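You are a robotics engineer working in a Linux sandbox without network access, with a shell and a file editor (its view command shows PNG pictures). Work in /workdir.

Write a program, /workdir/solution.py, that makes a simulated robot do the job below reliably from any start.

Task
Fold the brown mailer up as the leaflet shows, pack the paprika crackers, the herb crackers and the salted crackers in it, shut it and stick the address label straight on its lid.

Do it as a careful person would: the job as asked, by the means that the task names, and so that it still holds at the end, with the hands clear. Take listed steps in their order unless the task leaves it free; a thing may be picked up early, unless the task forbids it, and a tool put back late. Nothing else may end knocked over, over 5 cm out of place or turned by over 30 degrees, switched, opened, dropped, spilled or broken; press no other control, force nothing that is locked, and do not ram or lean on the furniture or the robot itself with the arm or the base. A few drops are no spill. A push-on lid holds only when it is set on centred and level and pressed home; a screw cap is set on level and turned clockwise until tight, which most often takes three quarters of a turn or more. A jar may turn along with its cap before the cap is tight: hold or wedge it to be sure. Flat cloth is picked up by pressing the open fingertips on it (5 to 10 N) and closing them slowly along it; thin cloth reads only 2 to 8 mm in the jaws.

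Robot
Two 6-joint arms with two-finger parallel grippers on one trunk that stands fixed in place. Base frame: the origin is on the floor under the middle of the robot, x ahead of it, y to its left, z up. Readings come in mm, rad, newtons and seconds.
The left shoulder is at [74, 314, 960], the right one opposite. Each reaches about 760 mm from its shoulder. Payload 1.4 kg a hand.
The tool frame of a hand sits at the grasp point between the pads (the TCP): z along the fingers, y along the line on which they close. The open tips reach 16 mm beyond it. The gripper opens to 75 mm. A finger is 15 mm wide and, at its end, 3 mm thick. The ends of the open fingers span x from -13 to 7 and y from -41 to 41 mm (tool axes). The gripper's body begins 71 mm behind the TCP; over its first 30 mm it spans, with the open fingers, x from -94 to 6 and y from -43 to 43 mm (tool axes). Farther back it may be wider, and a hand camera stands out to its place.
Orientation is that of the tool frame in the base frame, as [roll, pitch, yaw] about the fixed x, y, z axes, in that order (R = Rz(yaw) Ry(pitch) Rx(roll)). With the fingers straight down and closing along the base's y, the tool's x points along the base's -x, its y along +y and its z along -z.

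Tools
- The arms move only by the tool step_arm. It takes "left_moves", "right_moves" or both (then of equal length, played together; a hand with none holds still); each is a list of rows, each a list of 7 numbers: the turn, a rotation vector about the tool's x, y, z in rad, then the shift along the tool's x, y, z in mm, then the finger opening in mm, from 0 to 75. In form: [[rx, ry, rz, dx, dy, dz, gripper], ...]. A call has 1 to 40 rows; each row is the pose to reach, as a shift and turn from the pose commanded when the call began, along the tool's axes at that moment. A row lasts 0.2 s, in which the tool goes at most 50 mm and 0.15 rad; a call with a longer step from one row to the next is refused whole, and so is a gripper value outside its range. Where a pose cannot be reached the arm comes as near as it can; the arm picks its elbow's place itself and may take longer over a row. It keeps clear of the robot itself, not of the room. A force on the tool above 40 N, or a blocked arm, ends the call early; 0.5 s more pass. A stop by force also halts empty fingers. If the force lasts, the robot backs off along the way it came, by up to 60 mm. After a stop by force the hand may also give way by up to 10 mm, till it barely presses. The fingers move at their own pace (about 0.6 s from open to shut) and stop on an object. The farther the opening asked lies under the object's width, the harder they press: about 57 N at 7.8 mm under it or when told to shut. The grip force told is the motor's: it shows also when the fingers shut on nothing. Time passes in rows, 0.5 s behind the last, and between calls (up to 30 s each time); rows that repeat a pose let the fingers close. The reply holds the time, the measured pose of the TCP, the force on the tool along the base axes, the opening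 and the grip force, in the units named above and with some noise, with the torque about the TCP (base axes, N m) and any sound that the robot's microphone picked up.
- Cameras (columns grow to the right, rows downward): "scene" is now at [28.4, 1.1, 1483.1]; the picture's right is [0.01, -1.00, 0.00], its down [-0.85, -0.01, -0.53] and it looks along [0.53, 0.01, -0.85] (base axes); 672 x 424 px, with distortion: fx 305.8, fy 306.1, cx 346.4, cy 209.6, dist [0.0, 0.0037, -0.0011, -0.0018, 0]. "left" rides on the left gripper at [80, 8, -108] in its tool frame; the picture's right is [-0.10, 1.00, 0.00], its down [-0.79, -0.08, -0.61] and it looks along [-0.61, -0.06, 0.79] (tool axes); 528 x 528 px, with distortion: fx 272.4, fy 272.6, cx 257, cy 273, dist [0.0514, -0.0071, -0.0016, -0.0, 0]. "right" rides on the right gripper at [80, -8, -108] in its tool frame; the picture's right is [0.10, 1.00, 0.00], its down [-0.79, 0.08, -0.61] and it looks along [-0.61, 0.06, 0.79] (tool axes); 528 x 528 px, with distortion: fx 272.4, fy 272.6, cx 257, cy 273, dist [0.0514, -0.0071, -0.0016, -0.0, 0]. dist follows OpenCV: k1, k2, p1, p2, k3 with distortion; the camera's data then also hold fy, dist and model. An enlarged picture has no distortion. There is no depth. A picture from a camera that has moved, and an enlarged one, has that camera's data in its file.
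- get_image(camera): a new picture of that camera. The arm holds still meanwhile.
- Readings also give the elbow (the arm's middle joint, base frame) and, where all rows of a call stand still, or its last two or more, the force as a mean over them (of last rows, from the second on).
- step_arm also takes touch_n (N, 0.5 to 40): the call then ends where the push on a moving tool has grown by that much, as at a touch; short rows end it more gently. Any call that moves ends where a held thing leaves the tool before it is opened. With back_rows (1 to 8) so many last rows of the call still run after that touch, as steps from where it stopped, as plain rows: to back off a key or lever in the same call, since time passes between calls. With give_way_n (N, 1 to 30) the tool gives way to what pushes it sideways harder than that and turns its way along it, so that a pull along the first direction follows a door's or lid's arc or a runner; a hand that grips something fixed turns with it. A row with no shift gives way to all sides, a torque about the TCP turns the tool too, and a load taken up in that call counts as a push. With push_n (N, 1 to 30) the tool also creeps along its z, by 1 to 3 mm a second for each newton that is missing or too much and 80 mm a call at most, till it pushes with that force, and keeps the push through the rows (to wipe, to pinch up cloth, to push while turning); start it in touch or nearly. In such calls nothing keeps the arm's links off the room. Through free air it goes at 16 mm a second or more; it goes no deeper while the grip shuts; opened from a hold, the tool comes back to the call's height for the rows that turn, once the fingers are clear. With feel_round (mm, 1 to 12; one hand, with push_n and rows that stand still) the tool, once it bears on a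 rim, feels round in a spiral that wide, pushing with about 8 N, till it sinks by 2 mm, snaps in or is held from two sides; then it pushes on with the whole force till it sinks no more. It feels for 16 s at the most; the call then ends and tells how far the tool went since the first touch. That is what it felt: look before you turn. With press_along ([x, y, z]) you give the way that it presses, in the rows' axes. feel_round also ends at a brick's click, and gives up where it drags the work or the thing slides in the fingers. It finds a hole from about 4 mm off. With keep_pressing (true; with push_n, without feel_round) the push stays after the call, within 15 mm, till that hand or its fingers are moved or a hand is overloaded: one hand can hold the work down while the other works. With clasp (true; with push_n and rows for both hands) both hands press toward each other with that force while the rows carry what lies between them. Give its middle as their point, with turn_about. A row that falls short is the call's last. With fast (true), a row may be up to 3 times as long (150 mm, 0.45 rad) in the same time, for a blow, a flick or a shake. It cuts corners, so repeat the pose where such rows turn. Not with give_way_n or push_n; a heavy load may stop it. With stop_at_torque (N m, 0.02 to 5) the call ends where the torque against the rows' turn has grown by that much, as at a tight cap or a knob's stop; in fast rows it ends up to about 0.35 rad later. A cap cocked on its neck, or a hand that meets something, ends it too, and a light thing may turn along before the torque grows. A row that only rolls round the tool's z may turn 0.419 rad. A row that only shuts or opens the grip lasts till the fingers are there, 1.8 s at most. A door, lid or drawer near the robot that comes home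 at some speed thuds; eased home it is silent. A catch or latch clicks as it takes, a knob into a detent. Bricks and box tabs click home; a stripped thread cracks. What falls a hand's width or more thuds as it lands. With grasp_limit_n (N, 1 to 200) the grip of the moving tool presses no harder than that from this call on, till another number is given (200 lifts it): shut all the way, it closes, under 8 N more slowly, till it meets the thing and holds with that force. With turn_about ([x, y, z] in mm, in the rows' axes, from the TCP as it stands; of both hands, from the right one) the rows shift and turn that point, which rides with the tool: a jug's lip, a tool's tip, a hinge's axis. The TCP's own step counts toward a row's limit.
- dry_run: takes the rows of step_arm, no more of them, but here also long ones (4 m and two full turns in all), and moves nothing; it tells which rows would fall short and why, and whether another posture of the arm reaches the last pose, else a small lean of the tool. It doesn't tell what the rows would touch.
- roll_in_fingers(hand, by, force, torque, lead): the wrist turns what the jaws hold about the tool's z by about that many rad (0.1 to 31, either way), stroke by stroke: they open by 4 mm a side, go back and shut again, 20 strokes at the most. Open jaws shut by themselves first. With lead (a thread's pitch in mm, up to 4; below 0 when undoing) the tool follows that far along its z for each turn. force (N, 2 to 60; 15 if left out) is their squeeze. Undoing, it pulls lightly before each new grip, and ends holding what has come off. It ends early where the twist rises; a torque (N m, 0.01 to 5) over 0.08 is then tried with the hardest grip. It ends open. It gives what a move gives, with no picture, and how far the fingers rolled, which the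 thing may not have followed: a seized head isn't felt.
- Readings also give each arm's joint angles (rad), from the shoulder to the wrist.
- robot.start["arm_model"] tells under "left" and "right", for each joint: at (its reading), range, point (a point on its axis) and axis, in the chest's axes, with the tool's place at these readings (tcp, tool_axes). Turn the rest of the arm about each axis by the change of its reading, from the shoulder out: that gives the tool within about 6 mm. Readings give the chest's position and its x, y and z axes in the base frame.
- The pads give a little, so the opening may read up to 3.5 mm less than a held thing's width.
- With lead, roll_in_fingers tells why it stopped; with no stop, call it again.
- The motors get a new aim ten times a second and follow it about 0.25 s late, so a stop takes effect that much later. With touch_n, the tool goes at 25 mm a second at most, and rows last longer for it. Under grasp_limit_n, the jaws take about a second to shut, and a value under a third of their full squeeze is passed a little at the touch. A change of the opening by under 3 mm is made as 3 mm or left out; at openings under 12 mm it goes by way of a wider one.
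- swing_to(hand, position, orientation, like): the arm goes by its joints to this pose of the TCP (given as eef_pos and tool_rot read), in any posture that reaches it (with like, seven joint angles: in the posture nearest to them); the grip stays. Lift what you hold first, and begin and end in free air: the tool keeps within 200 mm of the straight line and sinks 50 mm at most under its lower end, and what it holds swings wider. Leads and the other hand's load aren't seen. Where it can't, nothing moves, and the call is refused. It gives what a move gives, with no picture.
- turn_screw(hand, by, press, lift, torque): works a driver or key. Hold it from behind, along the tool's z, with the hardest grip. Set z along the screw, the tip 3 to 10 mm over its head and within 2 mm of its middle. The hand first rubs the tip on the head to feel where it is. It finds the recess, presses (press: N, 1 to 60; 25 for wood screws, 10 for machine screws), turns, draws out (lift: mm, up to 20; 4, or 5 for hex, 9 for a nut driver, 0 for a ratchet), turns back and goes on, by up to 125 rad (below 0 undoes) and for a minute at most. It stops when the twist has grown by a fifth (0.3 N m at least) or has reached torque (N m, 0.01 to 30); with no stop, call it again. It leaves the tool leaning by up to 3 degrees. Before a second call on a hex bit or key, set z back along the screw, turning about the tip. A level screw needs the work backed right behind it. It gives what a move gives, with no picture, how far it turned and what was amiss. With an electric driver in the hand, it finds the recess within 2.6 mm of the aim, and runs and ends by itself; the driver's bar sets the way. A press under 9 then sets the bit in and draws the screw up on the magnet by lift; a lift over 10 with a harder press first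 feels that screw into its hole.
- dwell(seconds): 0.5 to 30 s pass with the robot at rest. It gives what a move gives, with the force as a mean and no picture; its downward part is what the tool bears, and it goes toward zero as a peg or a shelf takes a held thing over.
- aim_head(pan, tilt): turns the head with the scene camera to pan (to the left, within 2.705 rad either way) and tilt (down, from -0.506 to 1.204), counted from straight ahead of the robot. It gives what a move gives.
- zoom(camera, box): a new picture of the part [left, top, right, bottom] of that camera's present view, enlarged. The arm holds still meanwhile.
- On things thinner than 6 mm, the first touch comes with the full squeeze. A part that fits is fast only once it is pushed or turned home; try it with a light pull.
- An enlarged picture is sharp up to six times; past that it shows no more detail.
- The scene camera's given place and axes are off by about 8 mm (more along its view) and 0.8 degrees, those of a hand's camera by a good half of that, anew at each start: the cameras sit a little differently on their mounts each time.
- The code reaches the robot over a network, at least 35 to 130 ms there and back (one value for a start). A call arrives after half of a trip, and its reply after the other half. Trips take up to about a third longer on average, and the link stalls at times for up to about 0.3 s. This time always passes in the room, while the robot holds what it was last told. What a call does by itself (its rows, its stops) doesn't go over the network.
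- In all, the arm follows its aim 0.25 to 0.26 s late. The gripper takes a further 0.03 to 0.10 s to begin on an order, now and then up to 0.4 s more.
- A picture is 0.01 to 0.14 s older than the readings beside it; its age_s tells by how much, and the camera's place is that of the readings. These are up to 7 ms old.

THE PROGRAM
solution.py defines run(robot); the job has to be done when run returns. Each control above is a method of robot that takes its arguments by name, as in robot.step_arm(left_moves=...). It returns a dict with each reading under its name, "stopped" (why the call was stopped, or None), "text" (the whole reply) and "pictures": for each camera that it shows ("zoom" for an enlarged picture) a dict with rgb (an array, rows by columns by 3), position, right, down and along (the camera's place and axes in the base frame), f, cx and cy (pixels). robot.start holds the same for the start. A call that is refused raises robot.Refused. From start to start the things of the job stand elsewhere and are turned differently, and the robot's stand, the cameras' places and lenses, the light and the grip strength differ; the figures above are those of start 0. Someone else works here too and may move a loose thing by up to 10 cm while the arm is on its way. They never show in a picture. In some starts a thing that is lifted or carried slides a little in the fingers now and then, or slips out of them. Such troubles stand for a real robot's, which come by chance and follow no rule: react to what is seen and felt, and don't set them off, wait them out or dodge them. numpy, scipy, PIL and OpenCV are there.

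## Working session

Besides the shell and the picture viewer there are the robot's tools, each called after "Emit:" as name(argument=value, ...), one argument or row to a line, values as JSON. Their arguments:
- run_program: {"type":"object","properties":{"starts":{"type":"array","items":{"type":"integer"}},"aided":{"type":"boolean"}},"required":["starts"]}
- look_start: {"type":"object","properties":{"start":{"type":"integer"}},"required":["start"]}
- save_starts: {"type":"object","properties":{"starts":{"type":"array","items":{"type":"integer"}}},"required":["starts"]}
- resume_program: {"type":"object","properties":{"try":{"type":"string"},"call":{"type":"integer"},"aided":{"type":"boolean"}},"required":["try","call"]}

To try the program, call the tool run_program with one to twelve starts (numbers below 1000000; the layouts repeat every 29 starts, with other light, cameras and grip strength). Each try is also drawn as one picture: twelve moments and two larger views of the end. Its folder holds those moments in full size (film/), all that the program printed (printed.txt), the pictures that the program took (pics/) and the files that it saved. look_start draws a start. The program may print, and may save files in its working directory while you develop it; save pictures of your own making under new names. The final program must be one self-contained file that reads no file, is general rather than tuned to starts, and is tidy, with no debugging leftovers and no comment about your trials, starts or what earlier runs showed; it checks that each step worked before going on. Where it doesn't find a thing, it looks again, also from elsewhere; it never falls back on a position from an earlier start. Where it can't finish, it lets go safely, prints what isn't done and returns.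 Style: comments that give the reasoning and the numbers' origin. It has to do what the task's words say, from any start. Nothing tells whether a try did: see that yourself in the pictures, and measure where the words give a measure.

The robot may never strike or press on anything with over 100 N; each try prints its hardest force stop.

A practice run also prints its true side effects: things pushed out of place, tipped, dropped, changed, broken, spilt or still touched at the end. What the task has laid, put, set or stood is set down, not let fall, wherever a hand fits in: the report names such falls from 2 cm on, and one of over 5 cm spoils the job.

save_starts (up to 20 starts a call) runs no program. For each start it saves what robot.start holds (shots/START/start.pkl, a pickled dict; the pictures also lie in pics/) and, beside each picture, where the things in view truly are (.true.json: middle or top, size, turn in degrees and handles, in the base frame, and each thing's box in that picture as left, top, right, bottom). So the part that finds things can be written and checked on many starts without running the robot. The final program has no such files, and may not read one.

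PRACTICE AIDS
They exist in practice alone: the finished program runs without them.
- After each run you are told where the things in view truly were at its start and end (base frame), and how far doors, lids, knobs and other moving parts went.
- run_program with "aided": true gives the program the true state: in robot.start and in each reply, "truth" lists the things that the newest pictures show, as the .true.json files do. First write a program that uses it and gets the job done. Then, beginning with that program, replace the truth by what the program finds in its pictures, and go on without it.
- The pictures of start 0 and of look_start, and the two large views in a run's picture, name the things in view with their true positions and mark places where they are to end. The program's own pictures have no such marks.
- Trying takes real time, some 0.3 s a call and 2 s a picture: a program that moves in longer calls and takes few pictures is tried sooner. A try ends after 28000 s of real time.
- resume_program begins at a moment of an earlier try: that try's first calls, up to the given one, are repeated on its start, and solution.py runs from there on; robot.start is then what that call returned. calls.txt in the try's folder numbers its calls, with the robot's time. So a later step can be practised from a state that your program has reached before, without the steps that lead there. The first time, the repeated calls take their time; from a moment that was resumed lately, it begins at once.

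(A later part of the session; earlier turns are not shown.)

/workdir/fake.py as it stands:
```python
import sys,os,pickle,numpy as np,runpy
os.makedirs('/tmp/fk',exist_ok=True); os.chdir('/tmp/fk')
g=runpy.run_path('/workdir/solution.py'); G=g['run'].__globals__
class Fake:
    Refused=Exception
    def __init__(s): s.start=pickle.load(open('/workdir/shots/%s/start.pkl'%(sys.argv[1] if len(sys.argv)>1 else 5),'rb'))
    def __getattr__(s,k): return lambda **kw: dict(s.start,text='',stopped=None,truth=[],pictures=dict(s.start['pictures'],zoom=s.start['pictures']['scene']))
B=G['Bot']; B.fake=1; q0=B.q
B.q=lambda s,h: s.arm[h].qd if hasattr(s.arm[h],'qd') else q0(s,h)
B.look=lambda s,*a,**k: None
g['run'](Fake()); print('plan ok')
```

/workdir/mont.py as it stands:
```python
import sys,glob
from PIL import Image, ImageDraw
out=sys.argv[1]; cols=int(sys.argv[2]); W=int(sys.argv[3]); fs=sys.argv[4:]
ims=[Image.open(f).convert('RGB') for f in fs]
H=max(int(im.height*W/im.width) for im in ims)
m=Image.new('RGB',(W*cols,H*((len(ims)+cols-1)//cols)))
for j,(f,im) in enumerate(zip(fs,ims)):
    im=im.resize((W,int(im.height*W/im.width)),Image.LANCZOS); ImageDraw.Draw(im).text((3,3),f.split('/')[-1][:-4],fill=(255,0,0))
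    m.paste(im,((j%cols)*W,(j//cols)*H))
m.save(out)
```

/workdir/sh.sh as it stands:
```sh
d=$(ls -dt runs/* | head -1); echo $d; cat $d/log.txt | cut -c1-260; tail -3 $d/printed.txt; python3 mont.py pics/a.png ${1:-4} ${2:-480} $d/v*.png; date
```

```bash
cd /workdir && bash sh.sh 4 450 | grep -v ^route
```

```text
runs/050_start5
        box [0 0 1] yaw -6 tilt 0 bw=87 l=3 lbe=78 lfe=70 liw=1 low=28 lwt=1 rbe=-1 rlw=-1
120 nudge t=255 l err [-8.3  0.2 -1.6] [-0.1  1.6 -0.6] F [-3  1  0] M [ 2 -7  1] g 0.0
        box [-1  0  1] yaw -5 tilt 0 bw=87 fw=86 l=3 lbe=78 lfe=69 low=18 lwt=1 rbe=-1 rfe=71 rlw=-1
121 nudged t=259 l err [ 2.1 -1.4  3. ] [-0.6 -0.6 -0.1] F [ 0  0 -1] M [-1 -2 -5] g 0.0
        box [-1  0  2] yaw -5 tilt 0 bw=87 fw=80 l=3 lfe=70 low=27 rbe=-1 rfe=71 rlw=-1 row=1
{'fw': 80.5, 'bw': 87.1, 'riw': 1.2, 'rfe': 71.4, 'rwt': 1.1, 'row': 0.7, 'rlw': -1.3, 'rbe': -0.9, 'l': 3.3, 'tf': -0.0, 'lfe': 69.8, 'low': 27.3, 'lwt': 1.0, 'lbe': 78.1, 'liw': 1.1, 'llw': 0.5}
125 90 t=268 l err [1.3 0.7 1. ] [ 0.  -0.2  0.2] F [-2  1  1] M [1 3 2] g 55.9
        box [-1  0  2] yaw -5 tilt 0 bw=87 l=4 lbe=90 lfe=90 liw=4 low=90 lwt=5 rbe=-1 rlw=-1
126 60 t=270 l err [-1.3  1.4 -0.8] [-0.3  0.3 -0.2] F [-2  3  2] M [-3 -1 -4] g 55.9
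        box [-2 -1  1] yaw -5 tilt 0 bw=87 l=4 lbe=90 lfe=96 liw=13 low=90 lwt=50 rbe=-1
127 flat t=272 l err [-1.   4.8  1.1] [0.7 0.2 0.1] F [0 1 2] M [-12  -3   0] g 55.9
        box [-2 -1  1] yaw -5 tilt 0 fw=74 l=4 lbe=90 lfe=98 liw=52 low=90 lwt=56 rbe=-1
129 down t=274 l err [ 2.1 -2.9 12. ] [-0.4 -0.9 -0.3] F [-3  2  9] M [-9 -1 -3] g 35.5
        box [-2 -1  1] yaw -5 tilt 0 bw=87 l=4 lbe=90 lfe=93 liw=93 low=90 lwt=42 rbe=-1
131 close t=276 l err [ 4.2 -5.2 22.1] [-0.9 -1.4  0.5] F [-6  2 16] M [-27   2  30] g 22.4
        box [-2 -1  1] yaw -5 tilt 0 bw=87 l=3 lbe=90 lfe=89 liw=115 low=90 lwt=37 rbe=-1
133 11 t=278 l err [ 5.6 -4.9 23. ] [-1.2 -1.6  0.9] F [-5  3 12] M [-12  11  21] g 18.6
        box [-1 -1  1] yaw -5 tilt 0 bw=88 l=3 lbe=90 lfe=90 liw=117 low=90 lwt=40 rbe=-1 rlw=-1
135 squeeze t=280 l err [ 5.7 -4.1 22.9] [-1.1 -1.7  0.9] F [-6  3 11] M [-12   8  19] g 17.2
        box [-1 -1  1] yaw -5 tilt 0 bw=88 l=3 lbe=90 lfe=90 liw=117 low=90 lwt=43 rbe=-1 rlw=-1
137 off t=284 l err [ 1.2 -2.6  0.7] [-0.7 -0.5 -0. ] F [-1  0 -1] M [-3 -1  1] g 39.9
        box [-2 -1  1] yaw -5 tilt 0 bw=87 l=3 lbe=84 lfe=76 liw=67 low=51 lwt=29 rbe=-1
{'fw': 73.6, 'bw': 87.4, 'riw': 1.2, 'rfe': 71.4, 'rwt': 1.1, 'row': 0.7, 'rlw': -0.5, 'rbe': -0.8, 'l': 3.0, 'tf': -0.0, 'lfe': 76.3, 'low': 50.6, 'lwt': 28.6, 'lbe': 84.5, 'liw': 67.3, 'llw': 0.4}
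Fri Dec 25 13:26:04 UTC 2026
```

```bash
cd /workdir; ls; ls src runs | head -120; wc -l src/*.py; cat mk.sh sh.sh
```

```text
cal1.py
cal2.py
calout.pkl
fake.py
id1.py
id2.py
id3.py
kin.py
mk.sh
mont.py
ov.py
pics
pr.py
rect.py
runs
s1.py
s2.py
s3.py
s4.py
s5.py
s6.py
s7.py
sh.sh
shots
solution.py
src
start0
runs:
002_start0
003_start0
004_start0
005_start0
005_start4
005_start5
006_start0
007_start0
007_start3
008_start0
009_start0
010_start5
011_start5
012_start5
013_start5
014_start5
015_start5
016_start5
017_start5
018_start5
019_start5
020_start5
021_start5
022_start5
023_start5
024_start5
025_start5
026_start5
027_start5
028_start5
029_start5
030_start5
031_start5
032_start5
033_start5
034_start5
035_start5
036_start5
037_start5
038_start5
039_start5
040_start5
041_start5
042_start5
043_start5
044_start5
045_start5
046_start5
047_start5
048_start5
049_start5
050_start5

src:
b.py
box.py
e1.py
e10.py
e11.py
e12.py
e13.py
e14.py
e15.py
e16.py
e2.py
e3.py
e4.py
e5.py
e6.py
e7.py
e8.py
e9.py
geo.py
k.py
lib0.py
lib1.py
lib2.py
plan.py
st.py
st_old.py
vis0.py
  127 src/b.py
   37 src/box.py
   29 src/e1.py
    8 src/e10.py
   11 src/e11.py
   15 src/e12.py
    9 src/e13.py
    3 src/e14.py
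    3 src/e15.py
    9 src/e16.py
   29 src/e2.py
   21 src/e3.py
   11 src/e4.py
   12 src/e5.py
   18 src/e6.py
   36 src/e7.py
    5 src/e8.py
   13 src/e9.py
   17 src/geo.py
   55 src/k.py
   51 src/lib0.py
   29 src/lib1.py
  113 src/lib2.py
   56 src/plan.py
  122 src/st.py
  123 src/st_old.py
   31 src/vis0.py
  993 total
cat src/k.py src/box.py src/vis0.py src/b.py src/plan.py src/st.py src/$1.py > solution.py
python3 fake.py $2 2>&1 | tail -4 | cut -c1-200; grep -E 'NEAR|ARMS|BODY|TABLE|MOVE|place|plan' /tmp/fk/log.txt | sed 's/err.* g / /; s/NEAR //g'
d=$(ls -dt runs/* | head -1); echo $d; cat $d/log.txt | cut -c1-260; tail -3 $d/printed.txt; python3 mont.py pics/a.png ${1:-4} ${2:-480} $d/v*.png; date
```

```bash
cd /workdir; cat src/k.py src/box.py
```

```text
import numpy as np
import cv2
from scipy.spatial.transform import Rotation
from scipy.sparse.csgraph import dijkstra
np.set_printoptions(precision=1,suppress=True,linewidth=170)
X,Y,Z=np.eye(3)
SIDE={'left':1,'right':-1}
def unit(v):
    v=np.asarray(v,float); return v/np.linalg.norm(v,axis=-1,keepdims=True)
def rodr(v):
    v=np.asarray(v,float); return Rotation.from_rotvec(v.reshape(-1,3)).as_matrix().reshape(v.shape[:-1]+(3,3))
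def logr(R):
    return Rotation.from_matrix(R.reshape(-1,3,3)).as_rotvec().reshape(R.shape[:-1])
def rot(axis,deg): return rodr(unit(axis)*np.radians(deg)[...,None])
def mv(R,v): return (R@np.asarray(v,float)[...,None])[...,0]
def frame(z,y):
    z,y=np.broadcast_arrays(unit(z),y); x=unit(np.cross(y,z)); return np.stack([x,np.cross(z,x),z],-1)
DOWN=np.diag([-1.,1,-1]); AHEAD=np.array([[0,0,1.],[0,1,0],[-1,0,0]])
UPPER,FORE,WRIST,HAND=264.,np.array([245.,0,60]),74.,np.array([44,0,166.3+16])
LOW=np.array([-2.5,-1.54,-1.535,-1.536,-1.536,-2.06]); HIGH=np.array([2.5,2.06,1.48,1.536,1.536,2.06])
def fk(s,q):
    """q: yaw, shoulder, elbow, wrist pitch, wrist yaw, roll; returns finger tip, R, joint points, joint axes"""
    q=np.asarray(q,float); R0=rodr(Z*q[...,:1]); p0=np.array([60,300.*s,960])+0*R0[...,0]; p1=p0+20*R0[...,0]
    R1=R0@rodr(Y*q[...,1:2]); p2=p1+UPPER*R1[...,2]
    R2=R1@rodr(Y*q[...,2:3]); p3=p2+R2@FORE
    R3=R2@rodr(Y*q[...,3:4]); p4=p3+WRIST*R3[...,0]
    R=R3@rodr(Z*q[...,4:5])@rodr(X*q[...,5:6])@AHEAD
    return p4+R@HAND,R,np.stack([p0,p1,p2,p3,p4,p4],-2),np.stack([R0[...,2],R0[...,1],R0[...,1],R0[...,1],R3[...,2],R[...,2]],-2)
def ik(s,P,R):
    W=P-R@HAND-[60,300.*s,960]; R=np.broadcast_to(R,W.shape+(3,)); yaw=np.arctan2(W[...,1],W[...,0])
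    L=rodr(-Z*yaw[...,None])@R; z=L[...,2]
    pitch=(np.arctan2(-z[...,2],z[...,0])+1.8)%(2*np.pi)-1.8; wy=np.arcsin(np.clip(z[...,1],-1,1))
    T=rodr(-Z*wy[...,None])@rodr(-Y*pitch[...,None])@L; roll=np.arctan2(T[...,2,1],T[...,1,1])
    u=np.hypot(W[...,0],W[...,1])-20-WRIST*np.cos(pitch); v=W[...,2]+WRIST*np.sin(pitch)
    d=np.hypot(u,v); f=np.linalg.norm(FORE); c=(d*d-UPPER**2-f*f)/(2*UPPER*f); bend=np.arccos(np.clip(c,-1,1))
    sh=np.arctan2(u,v)-np.arctan2(f*np.sin(bend),UPPER+f*np.cos(bend)); el=bend-np.arctan2(FORE[0],FORE[2])
    q=np.stack([yaw,sh,el,pitch-sh-el,wy,roll],-1)
    return q,np.minimum(np.minimum(q-LOW,HIGH-q).min(-1),np.minimum(bend-.3,(.98-c)*5))
def to_robot(s,q): return np.array([-s*q[0],q[1],0,q[2]+np.pi/2,q[3],np.pi/2+s*q[4],-s*q[5]])
def from_robot(s,a): return np.array([-s*a[0],a[1],a[3]-np.pi/2,a[4],s*(a[5]-np.pi/2),-s*a[6]])
def _line(a,b,n): return list(np.linspace(a,b,n))
# x, y beyond the pad's face, z from the tip, radius
FINGER=np.array(_line((7,0,16,0),(7,0,-55,0),6)+[(-6,0,16,0),(-25,0,-8,0),(-47,0,-30,0),(-68,0,-48,0),(-94,0,-57,0)]
  +[(7,3,16,0),(-6,3,16,0),(7,4.5,1,0),(-15,4.5,4,0),(7,6.5,-14,0),(-30,6.5,-14,0),(7,15,-35,0),(-52,15,-35,0)]+_line((7,25,-55,0),(-94,25,-57,0),5))-[0,0,16,0]
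PALM=np.array([(x,y,-79,9) for x in (-86,-65,-44,-23,-2) for y in (-37,-12,12,37)]+[(-44,0,z,30) for z in (-110,-135,-160,-185)]
  +[(x,0,-120,8) for x in (0,20,40,60)]+[(80,0,-112,14)],float)-[0,0,16,0]
def body(s,q,g):
    P,R,pts,axs=fk(s,q)
    f=FINGER+[0,g/2,0,0]; t=np.vstack([f,f*[1,-1,1,1],PALM]); w=pts[...,4,:]; up=axs[...,4,:]; j=pts[...,3,:]; e=pts[...,2,:]
    arm=np.stack([w+up*k for k in (47,70)]+[j+(w-j)*k for k in (0,.5)]+[j+(e-j)*k for k in (.12,.3,.5,.7,1)],-2)
    C=np.concatenate([P[...,None,:]+t[:,:3]@np.swapaxes(R,-1,-2),arm],-2)
    return C,np.r_[t[:,3],33,33,34,34,[40]*5]
def boxgap(C,r,c,half):
    d=np.abs(C-c)-half
    return np.linalg.norm(np.maximum(d,0),axis=-1)+np.minimum(d.max(-1),0)-r
def _rect(x0,x1,y0,y1): return [(x0,y0),(x1,y0),(x1,y1),(x0,y1)]
PANELS={'base':(None,None,None,_rect(-56.5,56.5,-98.2,98.2)),
 'fw':('base',(-56.5,0),(-1,0),[(-56.5,95.5),(-114,95.5),(-114,10.5),(-108.6,9),(-104.9,5.2),(-103.5,0),(-104.9,-5.2),(-108.6,-9),(-114,-10.5),(-114,-95.5),(-56.5,-95.5)]),
 'bw':('base',(56.5,0),(1,0),_rect(56.5,114.5,-95.5,95.5)),
 'l':('bw',(114.5,0),(1,0),_rect(114.5,223.7,-87.7,87.7)),
 'tf':('l',(223.7,0),(1,0),[(223.7,-82.2),(254.5,-82.2),(262.5,-80.6),(269.3,-76),(273.9,-69.2),(275.5,-61),(275.5,61),(273.9,69.2),(269.3,76),(262.5,80.6),(254.5,82.2),(223.7,82.2)])}
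for _n,_s in (('l',1),('r',-1)):
    _m=lambda pts,e=1:[(e*x,_s*y) for x,y in pts][::e*_s]
    for _w,_e in (('f',-1),('b',1)):
        PANELS[_n+_w+'e']=(_w+'w',(0,_s*94.8),(0,_s),_m([(59.3,94.8),(112,94.8),(110.3,123.4),(96.3,147.7),(62.8,147.7),(59.3,144.5)],_e))
    PANELS[_n+'ow']=('base',(0,_s*98.2),(0,_s),_m(_rect(-58,58,98.2,156.3)))
    PANELS[_n+'wt']=(_n+'ow',(0,_s*156.3),(0,_s),_m(_rect(-54,54,156.3,163)))
    PANELS[_n+'iw']=(_n+'wt',(0,_s*163),(0,_s),_m([(-53.5,163),(53.5,163),(50.8,219.6),(40.5,219.6),(38.5,222.5),(20,222.5),(18,219.6),(-18,219.6),(-20,222.5),(-38.5,222.5),(-40.5,219.6),(-50.8,219.6)]))
    PANELS[_n+'lw']=('l',(0,_s*86),(0,_s),_m([(117,86),(217.2,86),(200.3,136.1),(163.5,136.1),(147.8,126.4),(131.3,113.3),(123.5,105),(117,96)]))
def fold(ang):
    """panel -> (R, t) taking flat mid-plane points (x, y, 0) to the mailer frame"""
    T={'base':(np.eye(3),1.4*Z)}
    for k,(par,h,d,_) in PANELS.items():
        if par:
            R0,t0=T[par]; h=np.array([*h,0.]); R=rot([d[1],-d[0],0],ang.get(k,0.)); T[k]=(R0@R,t0+R0@(h-R@h))
    return T
def _cloud(poly,step=7):
    poly=np.array(poly); P=[np.linspace(a,b,int(np.linalg.norm(b-a)/step)+1,endpoint=False) for a,b in zip(poly,np.roll(poly,-1,0))]
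    lo,hi=poly.min(0),poly.max(0); c=poly.astype(np.float32)
    P.append(np.array([(x,y) for x in np.arange(lo[0]+7,hi[0]-3,14) for y in np.arange(lo[1]+7,hi[1]-3,14) if cv2.pointPolygonTest(c,(x,y),False)>0]).reshape(-1,2))
    P=np.vstack(P); return np.c_[P,0*P[:,0]]
CLOUD={k:_cloud(v[3]) for k,v in PANELS.items()}
def cloud(ang,skip=()):
    return np.vstack([CLOUD[k]@R.T+t for k,(R,t) in fold(ang).items() if k not in skip])
def handgap(P,R,g,pts):
    """distance (roughly) from points to the hand whose finger tips' middle is at P"""
    L=((pts-P[...,None,:])@R).astype(np.float32); x,y,z=L[...,0],np.abs(L[...,1]),L[...,2]; t=y-g/2; mx=lambda *a: np.max(np.broadcast_arrays(*a),0)
    low=mx(-t,z,-46-z,x-7,(-x-6)*.746+z*.665,(t-3)*.98+z*.2)
    high=mx(-t,z+46,-87-z,x-7,-x-95,(-x-47)*.5+(z+46)*.867,t-25,(t-13)*.9+(z+46)*.43)
    rail=mx(x-7,-x-95,y-46,z+87,-104-z); motor=mx(np.hypot(x+44,y)-30,z+104,-215-z)
    cam=mx(np.abs(x-80)-15,y-22,np.abs(z+124)-16); stem=mx(x-70,-x-15,y-9,np.abs(z+136)-8)
    return np.min([low,high,rail,motor,cam,stem],0).min(-1)
```

```bash
cd /workdir; cat src/b.py src/plan.py
```

```text
import pickle
from PIL import Image
LOG=open('log.txt','w')
def log(*a): print(*a,file=LOG,flush=True)
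PLAY=np.radians([0.16,0.7,0.43,0.24,0.33,0.27]); KP=np.array([80,80,80,10,10,10.])
def at(P=None,R=None,g=None,F=(0,0,0),M=(0,0,0)): return (P,R,g,np.r_[F,M].astype(float))
class Arm:
    def __init__(a,name,off): a.name=name; a.s=SIDE[name]; a.off=np.array(off); a.g=75
    def sync(a,q): a.qc=q.copy(); a.qd=q.copy(); a.sg=np.zeros(6); a.W=np.zeros(6)
class Bot:
    """waypoints are at(tip, R, grip, force, moment) in the mailer frame (origin on the table)"""
    def __init__(b,robot,off,M):
        b.r=robot; b.last=robot.start; b.M=M; b.n=0; b.rec=[]; b.edge=285; b.truth=[]; b.ang={}
        b.arm={h:Arm(h,off[h]) for h in off}
        for h,a in b.arm.items(): a.sync(b.q(h)); a.g=b.last[h+'_grip_width']
    def q(b,h):
        R=Rotation.from_euler('xyz',b.last[h+'_tool_rot']).as_matrix(); return ik(SIDE[h],b.last[h+'_eef_pos']+16*R[:,2],R)[0]
    def true(b,h,q):
        P,R,_,_=fk(SIDE[h],q+b.arm[h].off); C,Rm=b.M; return Rm.T@(P-C),Rm.T@R
    def pose(b,h): return b.true(h,b.q(h))
    def aim(b,h): return b.true(h,b.arm[h].qd)
    def solve(b,h,P,R):
        C,Rm=b.M; q,sl=ik(SIDE[h],C+Rm@P,Rm@R)
        if sl<0.01: raise RuntimeError(f'unreachable {h} {P} {np.degrees(q)}')
        return q-b.arm[h].off
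    def path(b,h,way,v,w):
        a=b.arm[h]; P,R=b.aim(h); out=[]; g,q,sg,W,qc=a.g,a.qd,a.sg,a.W,a.qc
        for P1,R1,g1,W1 in way:
            P1=P if P1 is None else np.asarray(P1,float); R1=R if R1 is None else R1; g=g if g1 is None else g1
            rv=logr(R.T@R1); n=max(1,int(np.ceil(max(np.linalg.norm(P1-P)/v,np.linalg.norm(rv)/w,np.linalg.norm((W1-W)[:3])/5))))
            for k in range(1,n+1):
                q1=b.solve(h,P+(P1-P)*k/n,R@rodr(rv*k/n)); sg=np.clip(sg+(q1-q)/np.radians(0.08),-1,1); q=q1; Wk=W+(W1-W)*k/n
                p,r,pts,axs=fk(a.s,q); tau=np.cross(axs,p-pts)@(b.M[1]@Wk[:3])/1000+axs@(b.M[1]@Wk[3:])
                c=q+PLAY*sg+tau/KP; out+=[(x,g,q,sg,Wk) for x in b.split(a,qc,c)]; qc=c
            P,R,W=P1,R1,W1
        return out
    def split(b,a,q0,q1):
        for m in range(1,80):
            qs=np.linspace(q0,q1,m+1); P,R,_,_=fk(a.s,qs); P=P-16*R[...,2]
            if np.linalg.norm(np.diff(P,axis=0),axis=1).max()<48 and np.linalg.norm(logr(np.swapaxes(R[:-1],1,2)@R[1:]),axis=1).max()<.145 and np.abs(q1-q0).max()/m<.25: return list(qs[1:])
    def swing(b,tag='',**to):
        ps={}
        for h,(P,R,g,_) in to.items():
            a=b.arm[h]; q=b.solve(h,np.asarray(P,float),R); sg=np.sign(q-a.qd)
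            ps[h]=[(x,a.g if g is None else g,x-PLAY*sg,sg,np.zeros(6)) for x in b.split(a,a.qc,q+PLAY*sg)]
        return b.play(ps,tag)
    def resync(b,h):
        a=b.arm[h]; P,R,_,_=fk(a.s,a.qd)
        b.last=b.r.swing_to(hand=h,position=(P-16*R[:,2]).tolist(),orientation=Rotation.from_matrix(R).as_euler('xyz').tolist(),like=to_robot(a.s,a.qd).tolist()); b.n+=1; a.sync(a.qd); b.save()
    def go(b,left=None,right=None,v=35,w=0.11,tag='',**kw):
        return b.play({h:b.path(h,wy,v,w) for h,wy in (('left',left),('right',right)) if wy},tag,**kw)
    def check(b,ps,n):
        B={h:body(a.s,np.array([p[2] for p in ps[h]] if h in ps else [a.qd]*n)+a.off,a.g) for h,a in b.arm.items()}; o=[]
        (C1,r1),(C2,r2)=B.values(); d=(np.linalg.norm(C1[:,:,None]-C2[:,None],axis=-1)-r1[:,None]-r2).min((1,2))
        if d.min()<12: o.append('ARMS %.0f@%d/%d'%(d.min(),d.argmin(),n))
        for h in ps:
            C,r=B[h]; d=boxgap(C,r,[0,0,500],[162,400,360]).min(1)
            if d.min()<5: o.append('BODY %.0f@%d/%d'%(d.min(),d.argmin(),n))
            far=np.minimum(np.linalg.norm(C-C[:,:1],axis=-1),np.linalg.norm(C-C[:,len(FINGER),None],axis=-1))>30; d=np.where(far,boxgap(C,r,[b.edge+400,0,700],[400,900,43]),99).min(1)
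            if d.min()<2: o.append('TABLE %.0f@%d/%d'%(d.min(),d.argmin(),n))
            if getattr(b,'fake',0):
                P,R,_,_=fk(SIDE[h],np.array([p[2] for p in ps[h]])+b.arm[h].off); T=fold(b.ang)
                for k in PANELS:
                    pts=(CLOUD[k]@T[k][0].T+T[k][1])@b.M[1].T+b.M[0]; d=np.array([handgap(p,r,x[1],pts) for p,r,x in zip(P,R,ps[h])])
                    if d.min()<6: o.append('NEAR %s:%s %.0f@%d'%(h[0],k,d.min(),d.argmin()))
        return o
    def play(b,ps,tag='',**kw):
        n=max(len(p) for p in ps.values())
        for h in ps: ps[h]+=[ps[h][-1]]*(n-len(ps[h]))
        warn=b.check(ps,n)
        for i in range(0,n,40):
            args={}
            for h,p in ps.items():
                a=b.arm[h]; P,R,_,_=fk(a.s,np.array([a.qc]+[x[0] for x in p[i:i+40]])); P=P-16*R[...,2]
                args[h+'_moves']=np.c_[logr(R[0].T@R[1:]),(P[1:]-P[0])@R[0],[x[1] for x in p[i:i+40]]].tolist()
            b.last=b.r.step_arm(**args,**kw); b.n+=1
            for h,p in ps.items(): a=b.arm[h]; a.qc,a.g,a.qd,a.sg,a.W=p[i:i+40][-1]
            short=[h for h in ps if any(k.startswith(h+' hand out of reach') for k in b.last)]
            if b.last['stopped'] or short:
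                for h in (b.arm if b.last['stopped'] else short): b.arm[h].sync(b.q(h)); b.arm[h].stale=True
                break
        b.save()
        extra=[l[:150] for l in b.last['text'].split('\n') if l and not l.startswith(('left_','right_','time','chest','head','stops so','left joints','right joints','truth'))]
        for h in ps:
            P,R=b.pose(h); q,r=b.true(h,ps[h][-1][2])
            if tag or extra or warn: log(b.n,f"{tag} t={b.last['time']:.0f} {h[0]} err",P-q,np.degrees(logr(R@r.T)),'F',np.round(b.M[1].T@b.last[h+'_ft_force']).astype(int),'M',np.round(100*b.M[1].T@b.last[h+'_moment']).astype(int),'g',b.last[h+'_grip_width'],*extra,*warn)
        b.note(b.last,tag)
        return b.last
    def note(b,r,show=True):
        b.truth=r.get('truth') or b.truth; o=[]; b.ang=getattr(b,'ang',{})
        for t in r.get('truth',[]):
            if 'now' in t: k=''.join(w[0] for w in t['name'].split()[2:]); b.ang[k]=t['now']; o.append(k+'=%.0f'%t['now'])
            elif t['name']=='brown mailer': o.append(' box '+str(np.round(b.M[1].T@(np.array(t['centre'])-b.M[0])).astype(int))+' yaw %.0f tilt %.0f'%(t['yaw']+90,t['tilt']))
        if show and o: log('      ',*sorted(x for x in o if not x.endswith(('=0','=-0'))))
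    def save(b):
        b.rec.append((b.n,pickle.dumps(dict(arm={h:a.__dict__ for h,a in b.arm.items()},M=b.M,ang=getattr(b,'ang',{})))))
        pickle.dump(b.rec,open('rec.pkl','wb'))
    def resume(b,run,n):
        b.rec=[r for r in pickle.load(open(f'/workdir/runs/{run}/rec.pkl','rb')) if r[0]<=n]; d=pickle.loads(b.rec[-1][1])
        for h in b.arm: b.arm[h].__dict__.update(d['arm'][h])
        b.M=d['M']; b.ang=d['ang']; b.n=n; b.note(b.r.start)
    def place(b,x,y,yaw): b.M=(np.array([x,y,740.]),rot(Z,yaw))
    def rebase(b):
        t=[t for t in b.truth if t['name']=='brown mailer']
        if t: b.place(*t[0]['centre'][:2],t[0]['yaw']+90); log(b.n,'rebase',b.M[0],t[0]['yaw']+90)
        b.save()
    def look(b,tag='',cam='scene',c=(30,0,40),half=200):
        if cam=='scene':
            u=b.scene.proj(b.M[0]+b.M[1]@np.array(c,float)); k=half*0.36
            r=b.r.zoom(camera='scene',box=[float(x) for x in (u[0]-k,u[1]-k*.63,u[0]+k,u[1]+k*.63)])
        else: r=b.r.get_image(camera=cam)
        b.n+=1; (tag!='obs') and Image.fromarray(list(r['pictures'].values())[0]['rgb']).save(f'v{b.n:03d}_{tag}.png'); b.note(r,False); b.save()
def bot5(robot):
    o={'left':[0.04,0.8,-0.9,2.54,2.48,-0.27],'right':[-0.68,-1.21,1.89,-2.36,-2.12,-1.33]}
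    b=Bot(robot,{h:np.radians(o[h])*[-s,1,1,1,s,-s] for h,s in SIDE.items()},(np.array([450,-120,740.]),rot(Z,0)))
    b.scene=View(pickle.load(open('/workdir/shots/5/start.pkl','rb'))['pictures']['scene'])
    b.things=dict(tray=(np.array([419,238,752.]),rot(Z,2),np.array([85,130,12])),feeder=(np.array([485,-450,777.]),rot(Z,0),np.array([70,75,45])),label=(np.array([442,-450,815.]),rot(Z,0),np.array([40,30,3])),leaflet=(np.array([860,-120,840.]),rot(Z,0),np.array([60,150,100]))); b.edge=280
    return b
def wallax(e,th):
    t=np.radians(th); return np.array([e*56.5,0,1.4]),np.array([e*np.cos(t),0,np.sin(t)]),np.array([-e*np.sin(t),0,np.cos(t)])
def earpose(e,th,be,psi,var,s=1,h=24,a=18,back=0,side=0):
    o,r,n=wallax(e,th); be,p=np.radians([be,psi]); E=np.cos(be)*Y*s+np.sin(be)*n; m=-np.sin(be)*Y*s+np.cos(be)*n
    z=-(np.cos(p)*E+np.sin(p)*r); x=var*(np.cos(p)*r-np.sin(p)*E)
    return o+s*94.8*Y+h*r+a*E-back*z+side*m, np.stack([x,np.cross(z,x),z],-1)
def wallpose(e,th,y,lean,h=28,back=0,side=0,var=1):
    o,r,n=wallax(e,th); p=np.radians(lean); z=-(np.cos(p)*r+np.sin(p)*Y)
    return o+y*Y+h*r-back*z+side*n, frame(z,var*n)
def ori(az,tilt,spin): return rot(Z,az)@rot(Y,tilt)@rot(Z,spin-az)@DOWN
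def moved(w,R,o=0*Z,t=0): return (o+R@(w[0]-o)+t,R@w[1],*w[2:])
def other(h): return 'left' if h=='right' else 'right'
G=np.array([(a,t,sp) for t in (0,20,35,45,55) for a in (range(-180,180,20) if t else [0]) for sp in range(-180,180,20)],float)
RG=ori(*G.T)
NF=len(FINGER); KEY=np.r_[0,5,10,20,23,NF+np.array([0,5,10,20,23]),2*NF:2*NF+len(PALM)+9]
def roomgap(b,s,q,g,table=True):
    B,r=body(s,q,g); tips=np.minimum(np.linalg.norm(B-B[...,:1,:],axis=-1),np.linalg.norm(B-B[...,NF,None,:],axis=-1))<35
    c=np.minimum(np.where(tips|(not table),99,boxgap(B,r,[b.edge+400,0,700],[400,900,43])),boxgap(B,r,[0,0,500],[162,400,360]))
    for C,R,half in b.things.values(): c=np.minimum(c,boxgap((B-C)@R,r,0,half))
    return c.min(-1),B,r
def armgap(b,h,B,r,w=None):
    o=b.arm[other(h)]; C,rc=body(o.s,(o.qd+o.off) if w is None else w,o.g)
    return (np.linalg.norm(B[...,KEY,None,:]-C[...,None,KEY,:],axis=-1)-r[KEY,None]-rc[KEY]).min((-1,-2))-10
def gap(b,h,q,g,pts):
    s=SIDE[h]; c,B,r=roomgap(b,s,q,g); P,R,_,_=fk(s,q); pts=pts@b.M[1].T+b.M[0]; d=np.linalg.norm(B[...,-9:,None,:]-pts[::5],axis=-1).min(-1)-r[-9:]
    return np.min([c,armgap(b,h,B,r),handgap(P,R,g,pts),d.min(-1)],0)
def reach(b,h,P,R): return ik(SIDE[h],P@b.M[1].T+b.M[0],b.M[1]@R)
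def route(b,h,stations,Rs=RG,names=G,pref=0,want=12):
    turn=np.degrees(np.arccos(np.clip((Rs.reshape(-1,9)@Rs.reshape(-1,9).T-1)/2,-1,1))); turn=(turn**2/100+turn/10).astype(np.float32); cl=[]
    for P,g,pts in stations:
        q,sl=reach(b,h,np.broadcast_to(P(Rs) if callable(P) else P,(len(Rs),3)),Rs); ok=sl>.12; c=np.full(len(Rs),-50.); c[ok]=gap(b,h,q[ok],g,pts); cl.append(c)
    cost=[np.maximum(0,want-c)**2+pref for c in cl]; tot=cost[0]; back=[]
    for c in cost[1:]: t=tot[:,None]+turn; back.append(t.argmin(0)); tot=t.min(0)+c
    i=[tot.argmin()]
    for k in back[::-1]: i.append(k[i[-1]])
    i=i[::-1]; log('route',int(tot.min()),*['/'.join('%d'%x for x in names[j])+':%d'%c[j] for j,c in zip(i,cl)])
    return Rs[i]
def parkq(s): return ik(s,np.array([270,s*330,1010.]),rot(Y,-15)@DOWN)[0]
def move(b,h,w=None,tag=''):
    a=b.arm[h]; s=a.s; q0=a.qd+a.off; q1=parkq(s) if w is None else b.solve(h,np.asarray(w[0],float),w[1])+a.off; g=a.g if w is None or w[2] is None else w[2]
    N=[q0,q1,parkq(s)]
    for q in (q0,q1):
        P,R,_,_=fk(s,q); k,sl=ik(s,P+np.array([50*Z,-60*R[:,2],120*Z-30*R[:,2],60*Z+70*s*Y,90*Z-70*X,200*Z-60*X]),R); N+=list(k[sl>.05])
    N=np.array(N); i,j=np.triu_indices(len(N),1); t=np.linspace(0,1,14)[:,None]; Q=N[i,None]*(1-t)+N[j,None]*t
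    L=np.linalg.norm(np.diff(fk(s,Q)[0],axis=1),axis=-1).sum(1)+60*np.abs(N[i]-N[j]).max(1); pts=cloud(b.ang)
    c=np.array([gap(b,h,x,max(g,a.g),pts) for x in Q]); D=np.zeros((len(N),len(N))); D[i,j]=20+L*(1+(np.maximum(0,25-c)**2).mean(1)/15+50*(c[:,1:-1].min(1)<3))
    pre=dijkstra(D,directed=False,indices=1,return_predecessors=True)[1]; k=0; rows=[]; qc=a.qc; q=a.qd; worst=99
    while k!=1:
        worst=min(worst,c[(i==min(k,pre[k]))&(j==max(k,pre[k]))][0,1:-1].min())
        k=pre[k]; sg=np.sign(N[k]-a.off-q); q=N[k]-a.off; rows+=[(x,a.g if pre[k]!=1 and k!=1 else g,x-PLAY*sg,sg,np.zeros(6)) for x in b.split(a,qc,q+PLAY*sg)]; qc=q+PLAY*sg
    if worst<8: log('MOVE',h,tag,'gap %.0f'%worst)
    b.play({h:rows},tag)
    if getattr(a,'stale',False): b.resync(h); a.stale=False
def best_place(b,poses,ang,yaws,xs=range(320,441,20),dys=(-60,-40,-20,0,20,40,60),want=20,pairs=()):
    C=np.array([(x,b.M[0][1]+dy,a) for x in xs for dy in dys for a in yaws],float); O=np.c_[C[:,:2],0*C[:,0]+740]; Rz=rot(Z,C[:,2]); K={'way':np.linalg.norm(O-b.M[0],axis=1)*.05+.3*np.abs(C[:,2]-np.mean(yaws))}
    Qs=[]
    for k,(h,(P,R,g,_)) in enumerate(poses):
        q,sl=ik(SIDE[h],O+Rz@P,Rz@R); c,B,r=roomgap(b,SIDE[h],q,g,False); K['gap%d'%k]=np.maximum(0,want-c)**2*.3; K['ik%d'%k]=np.maximum(0,.3-sl)**2*3000+1e3*(sl<.05); Qs.append(B[:,KEY])
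    for i,j in pairs: K['arms%d%d'%(i,j)]=np.maximum(0,25-(np.linalg.norm(Qs[i][:,:,None]-Qs[j][:,None],axis=-1)-r[KEY,None]-r[KEY]).min((1,2)))**2*.3
    pts=O[:,None]+cloud(ang)[::2]@np.swapaxes(Rz,1,2)
    for n,(c,R,half) in b.things.items(): K[n]=np.maximum(0,15-boxgap((pts-c)@R,0,0,half).min(1))**2*3
    front=O[:,0]-56.5*np.abs(Rz[:,0,0])-98*np.abs(Rz[:,0,1]); K['edge']=np.maximum(0,b.edge+5-front)**2
    k=sum(K.values()).argmin(); log('place',C[k],*['%s=%d'%(n,v[k]) for n,v in K.items() if v[k]>3]); return C[k]
def observe(b,**hint):
    b.look('obs'); b.rebase()
```

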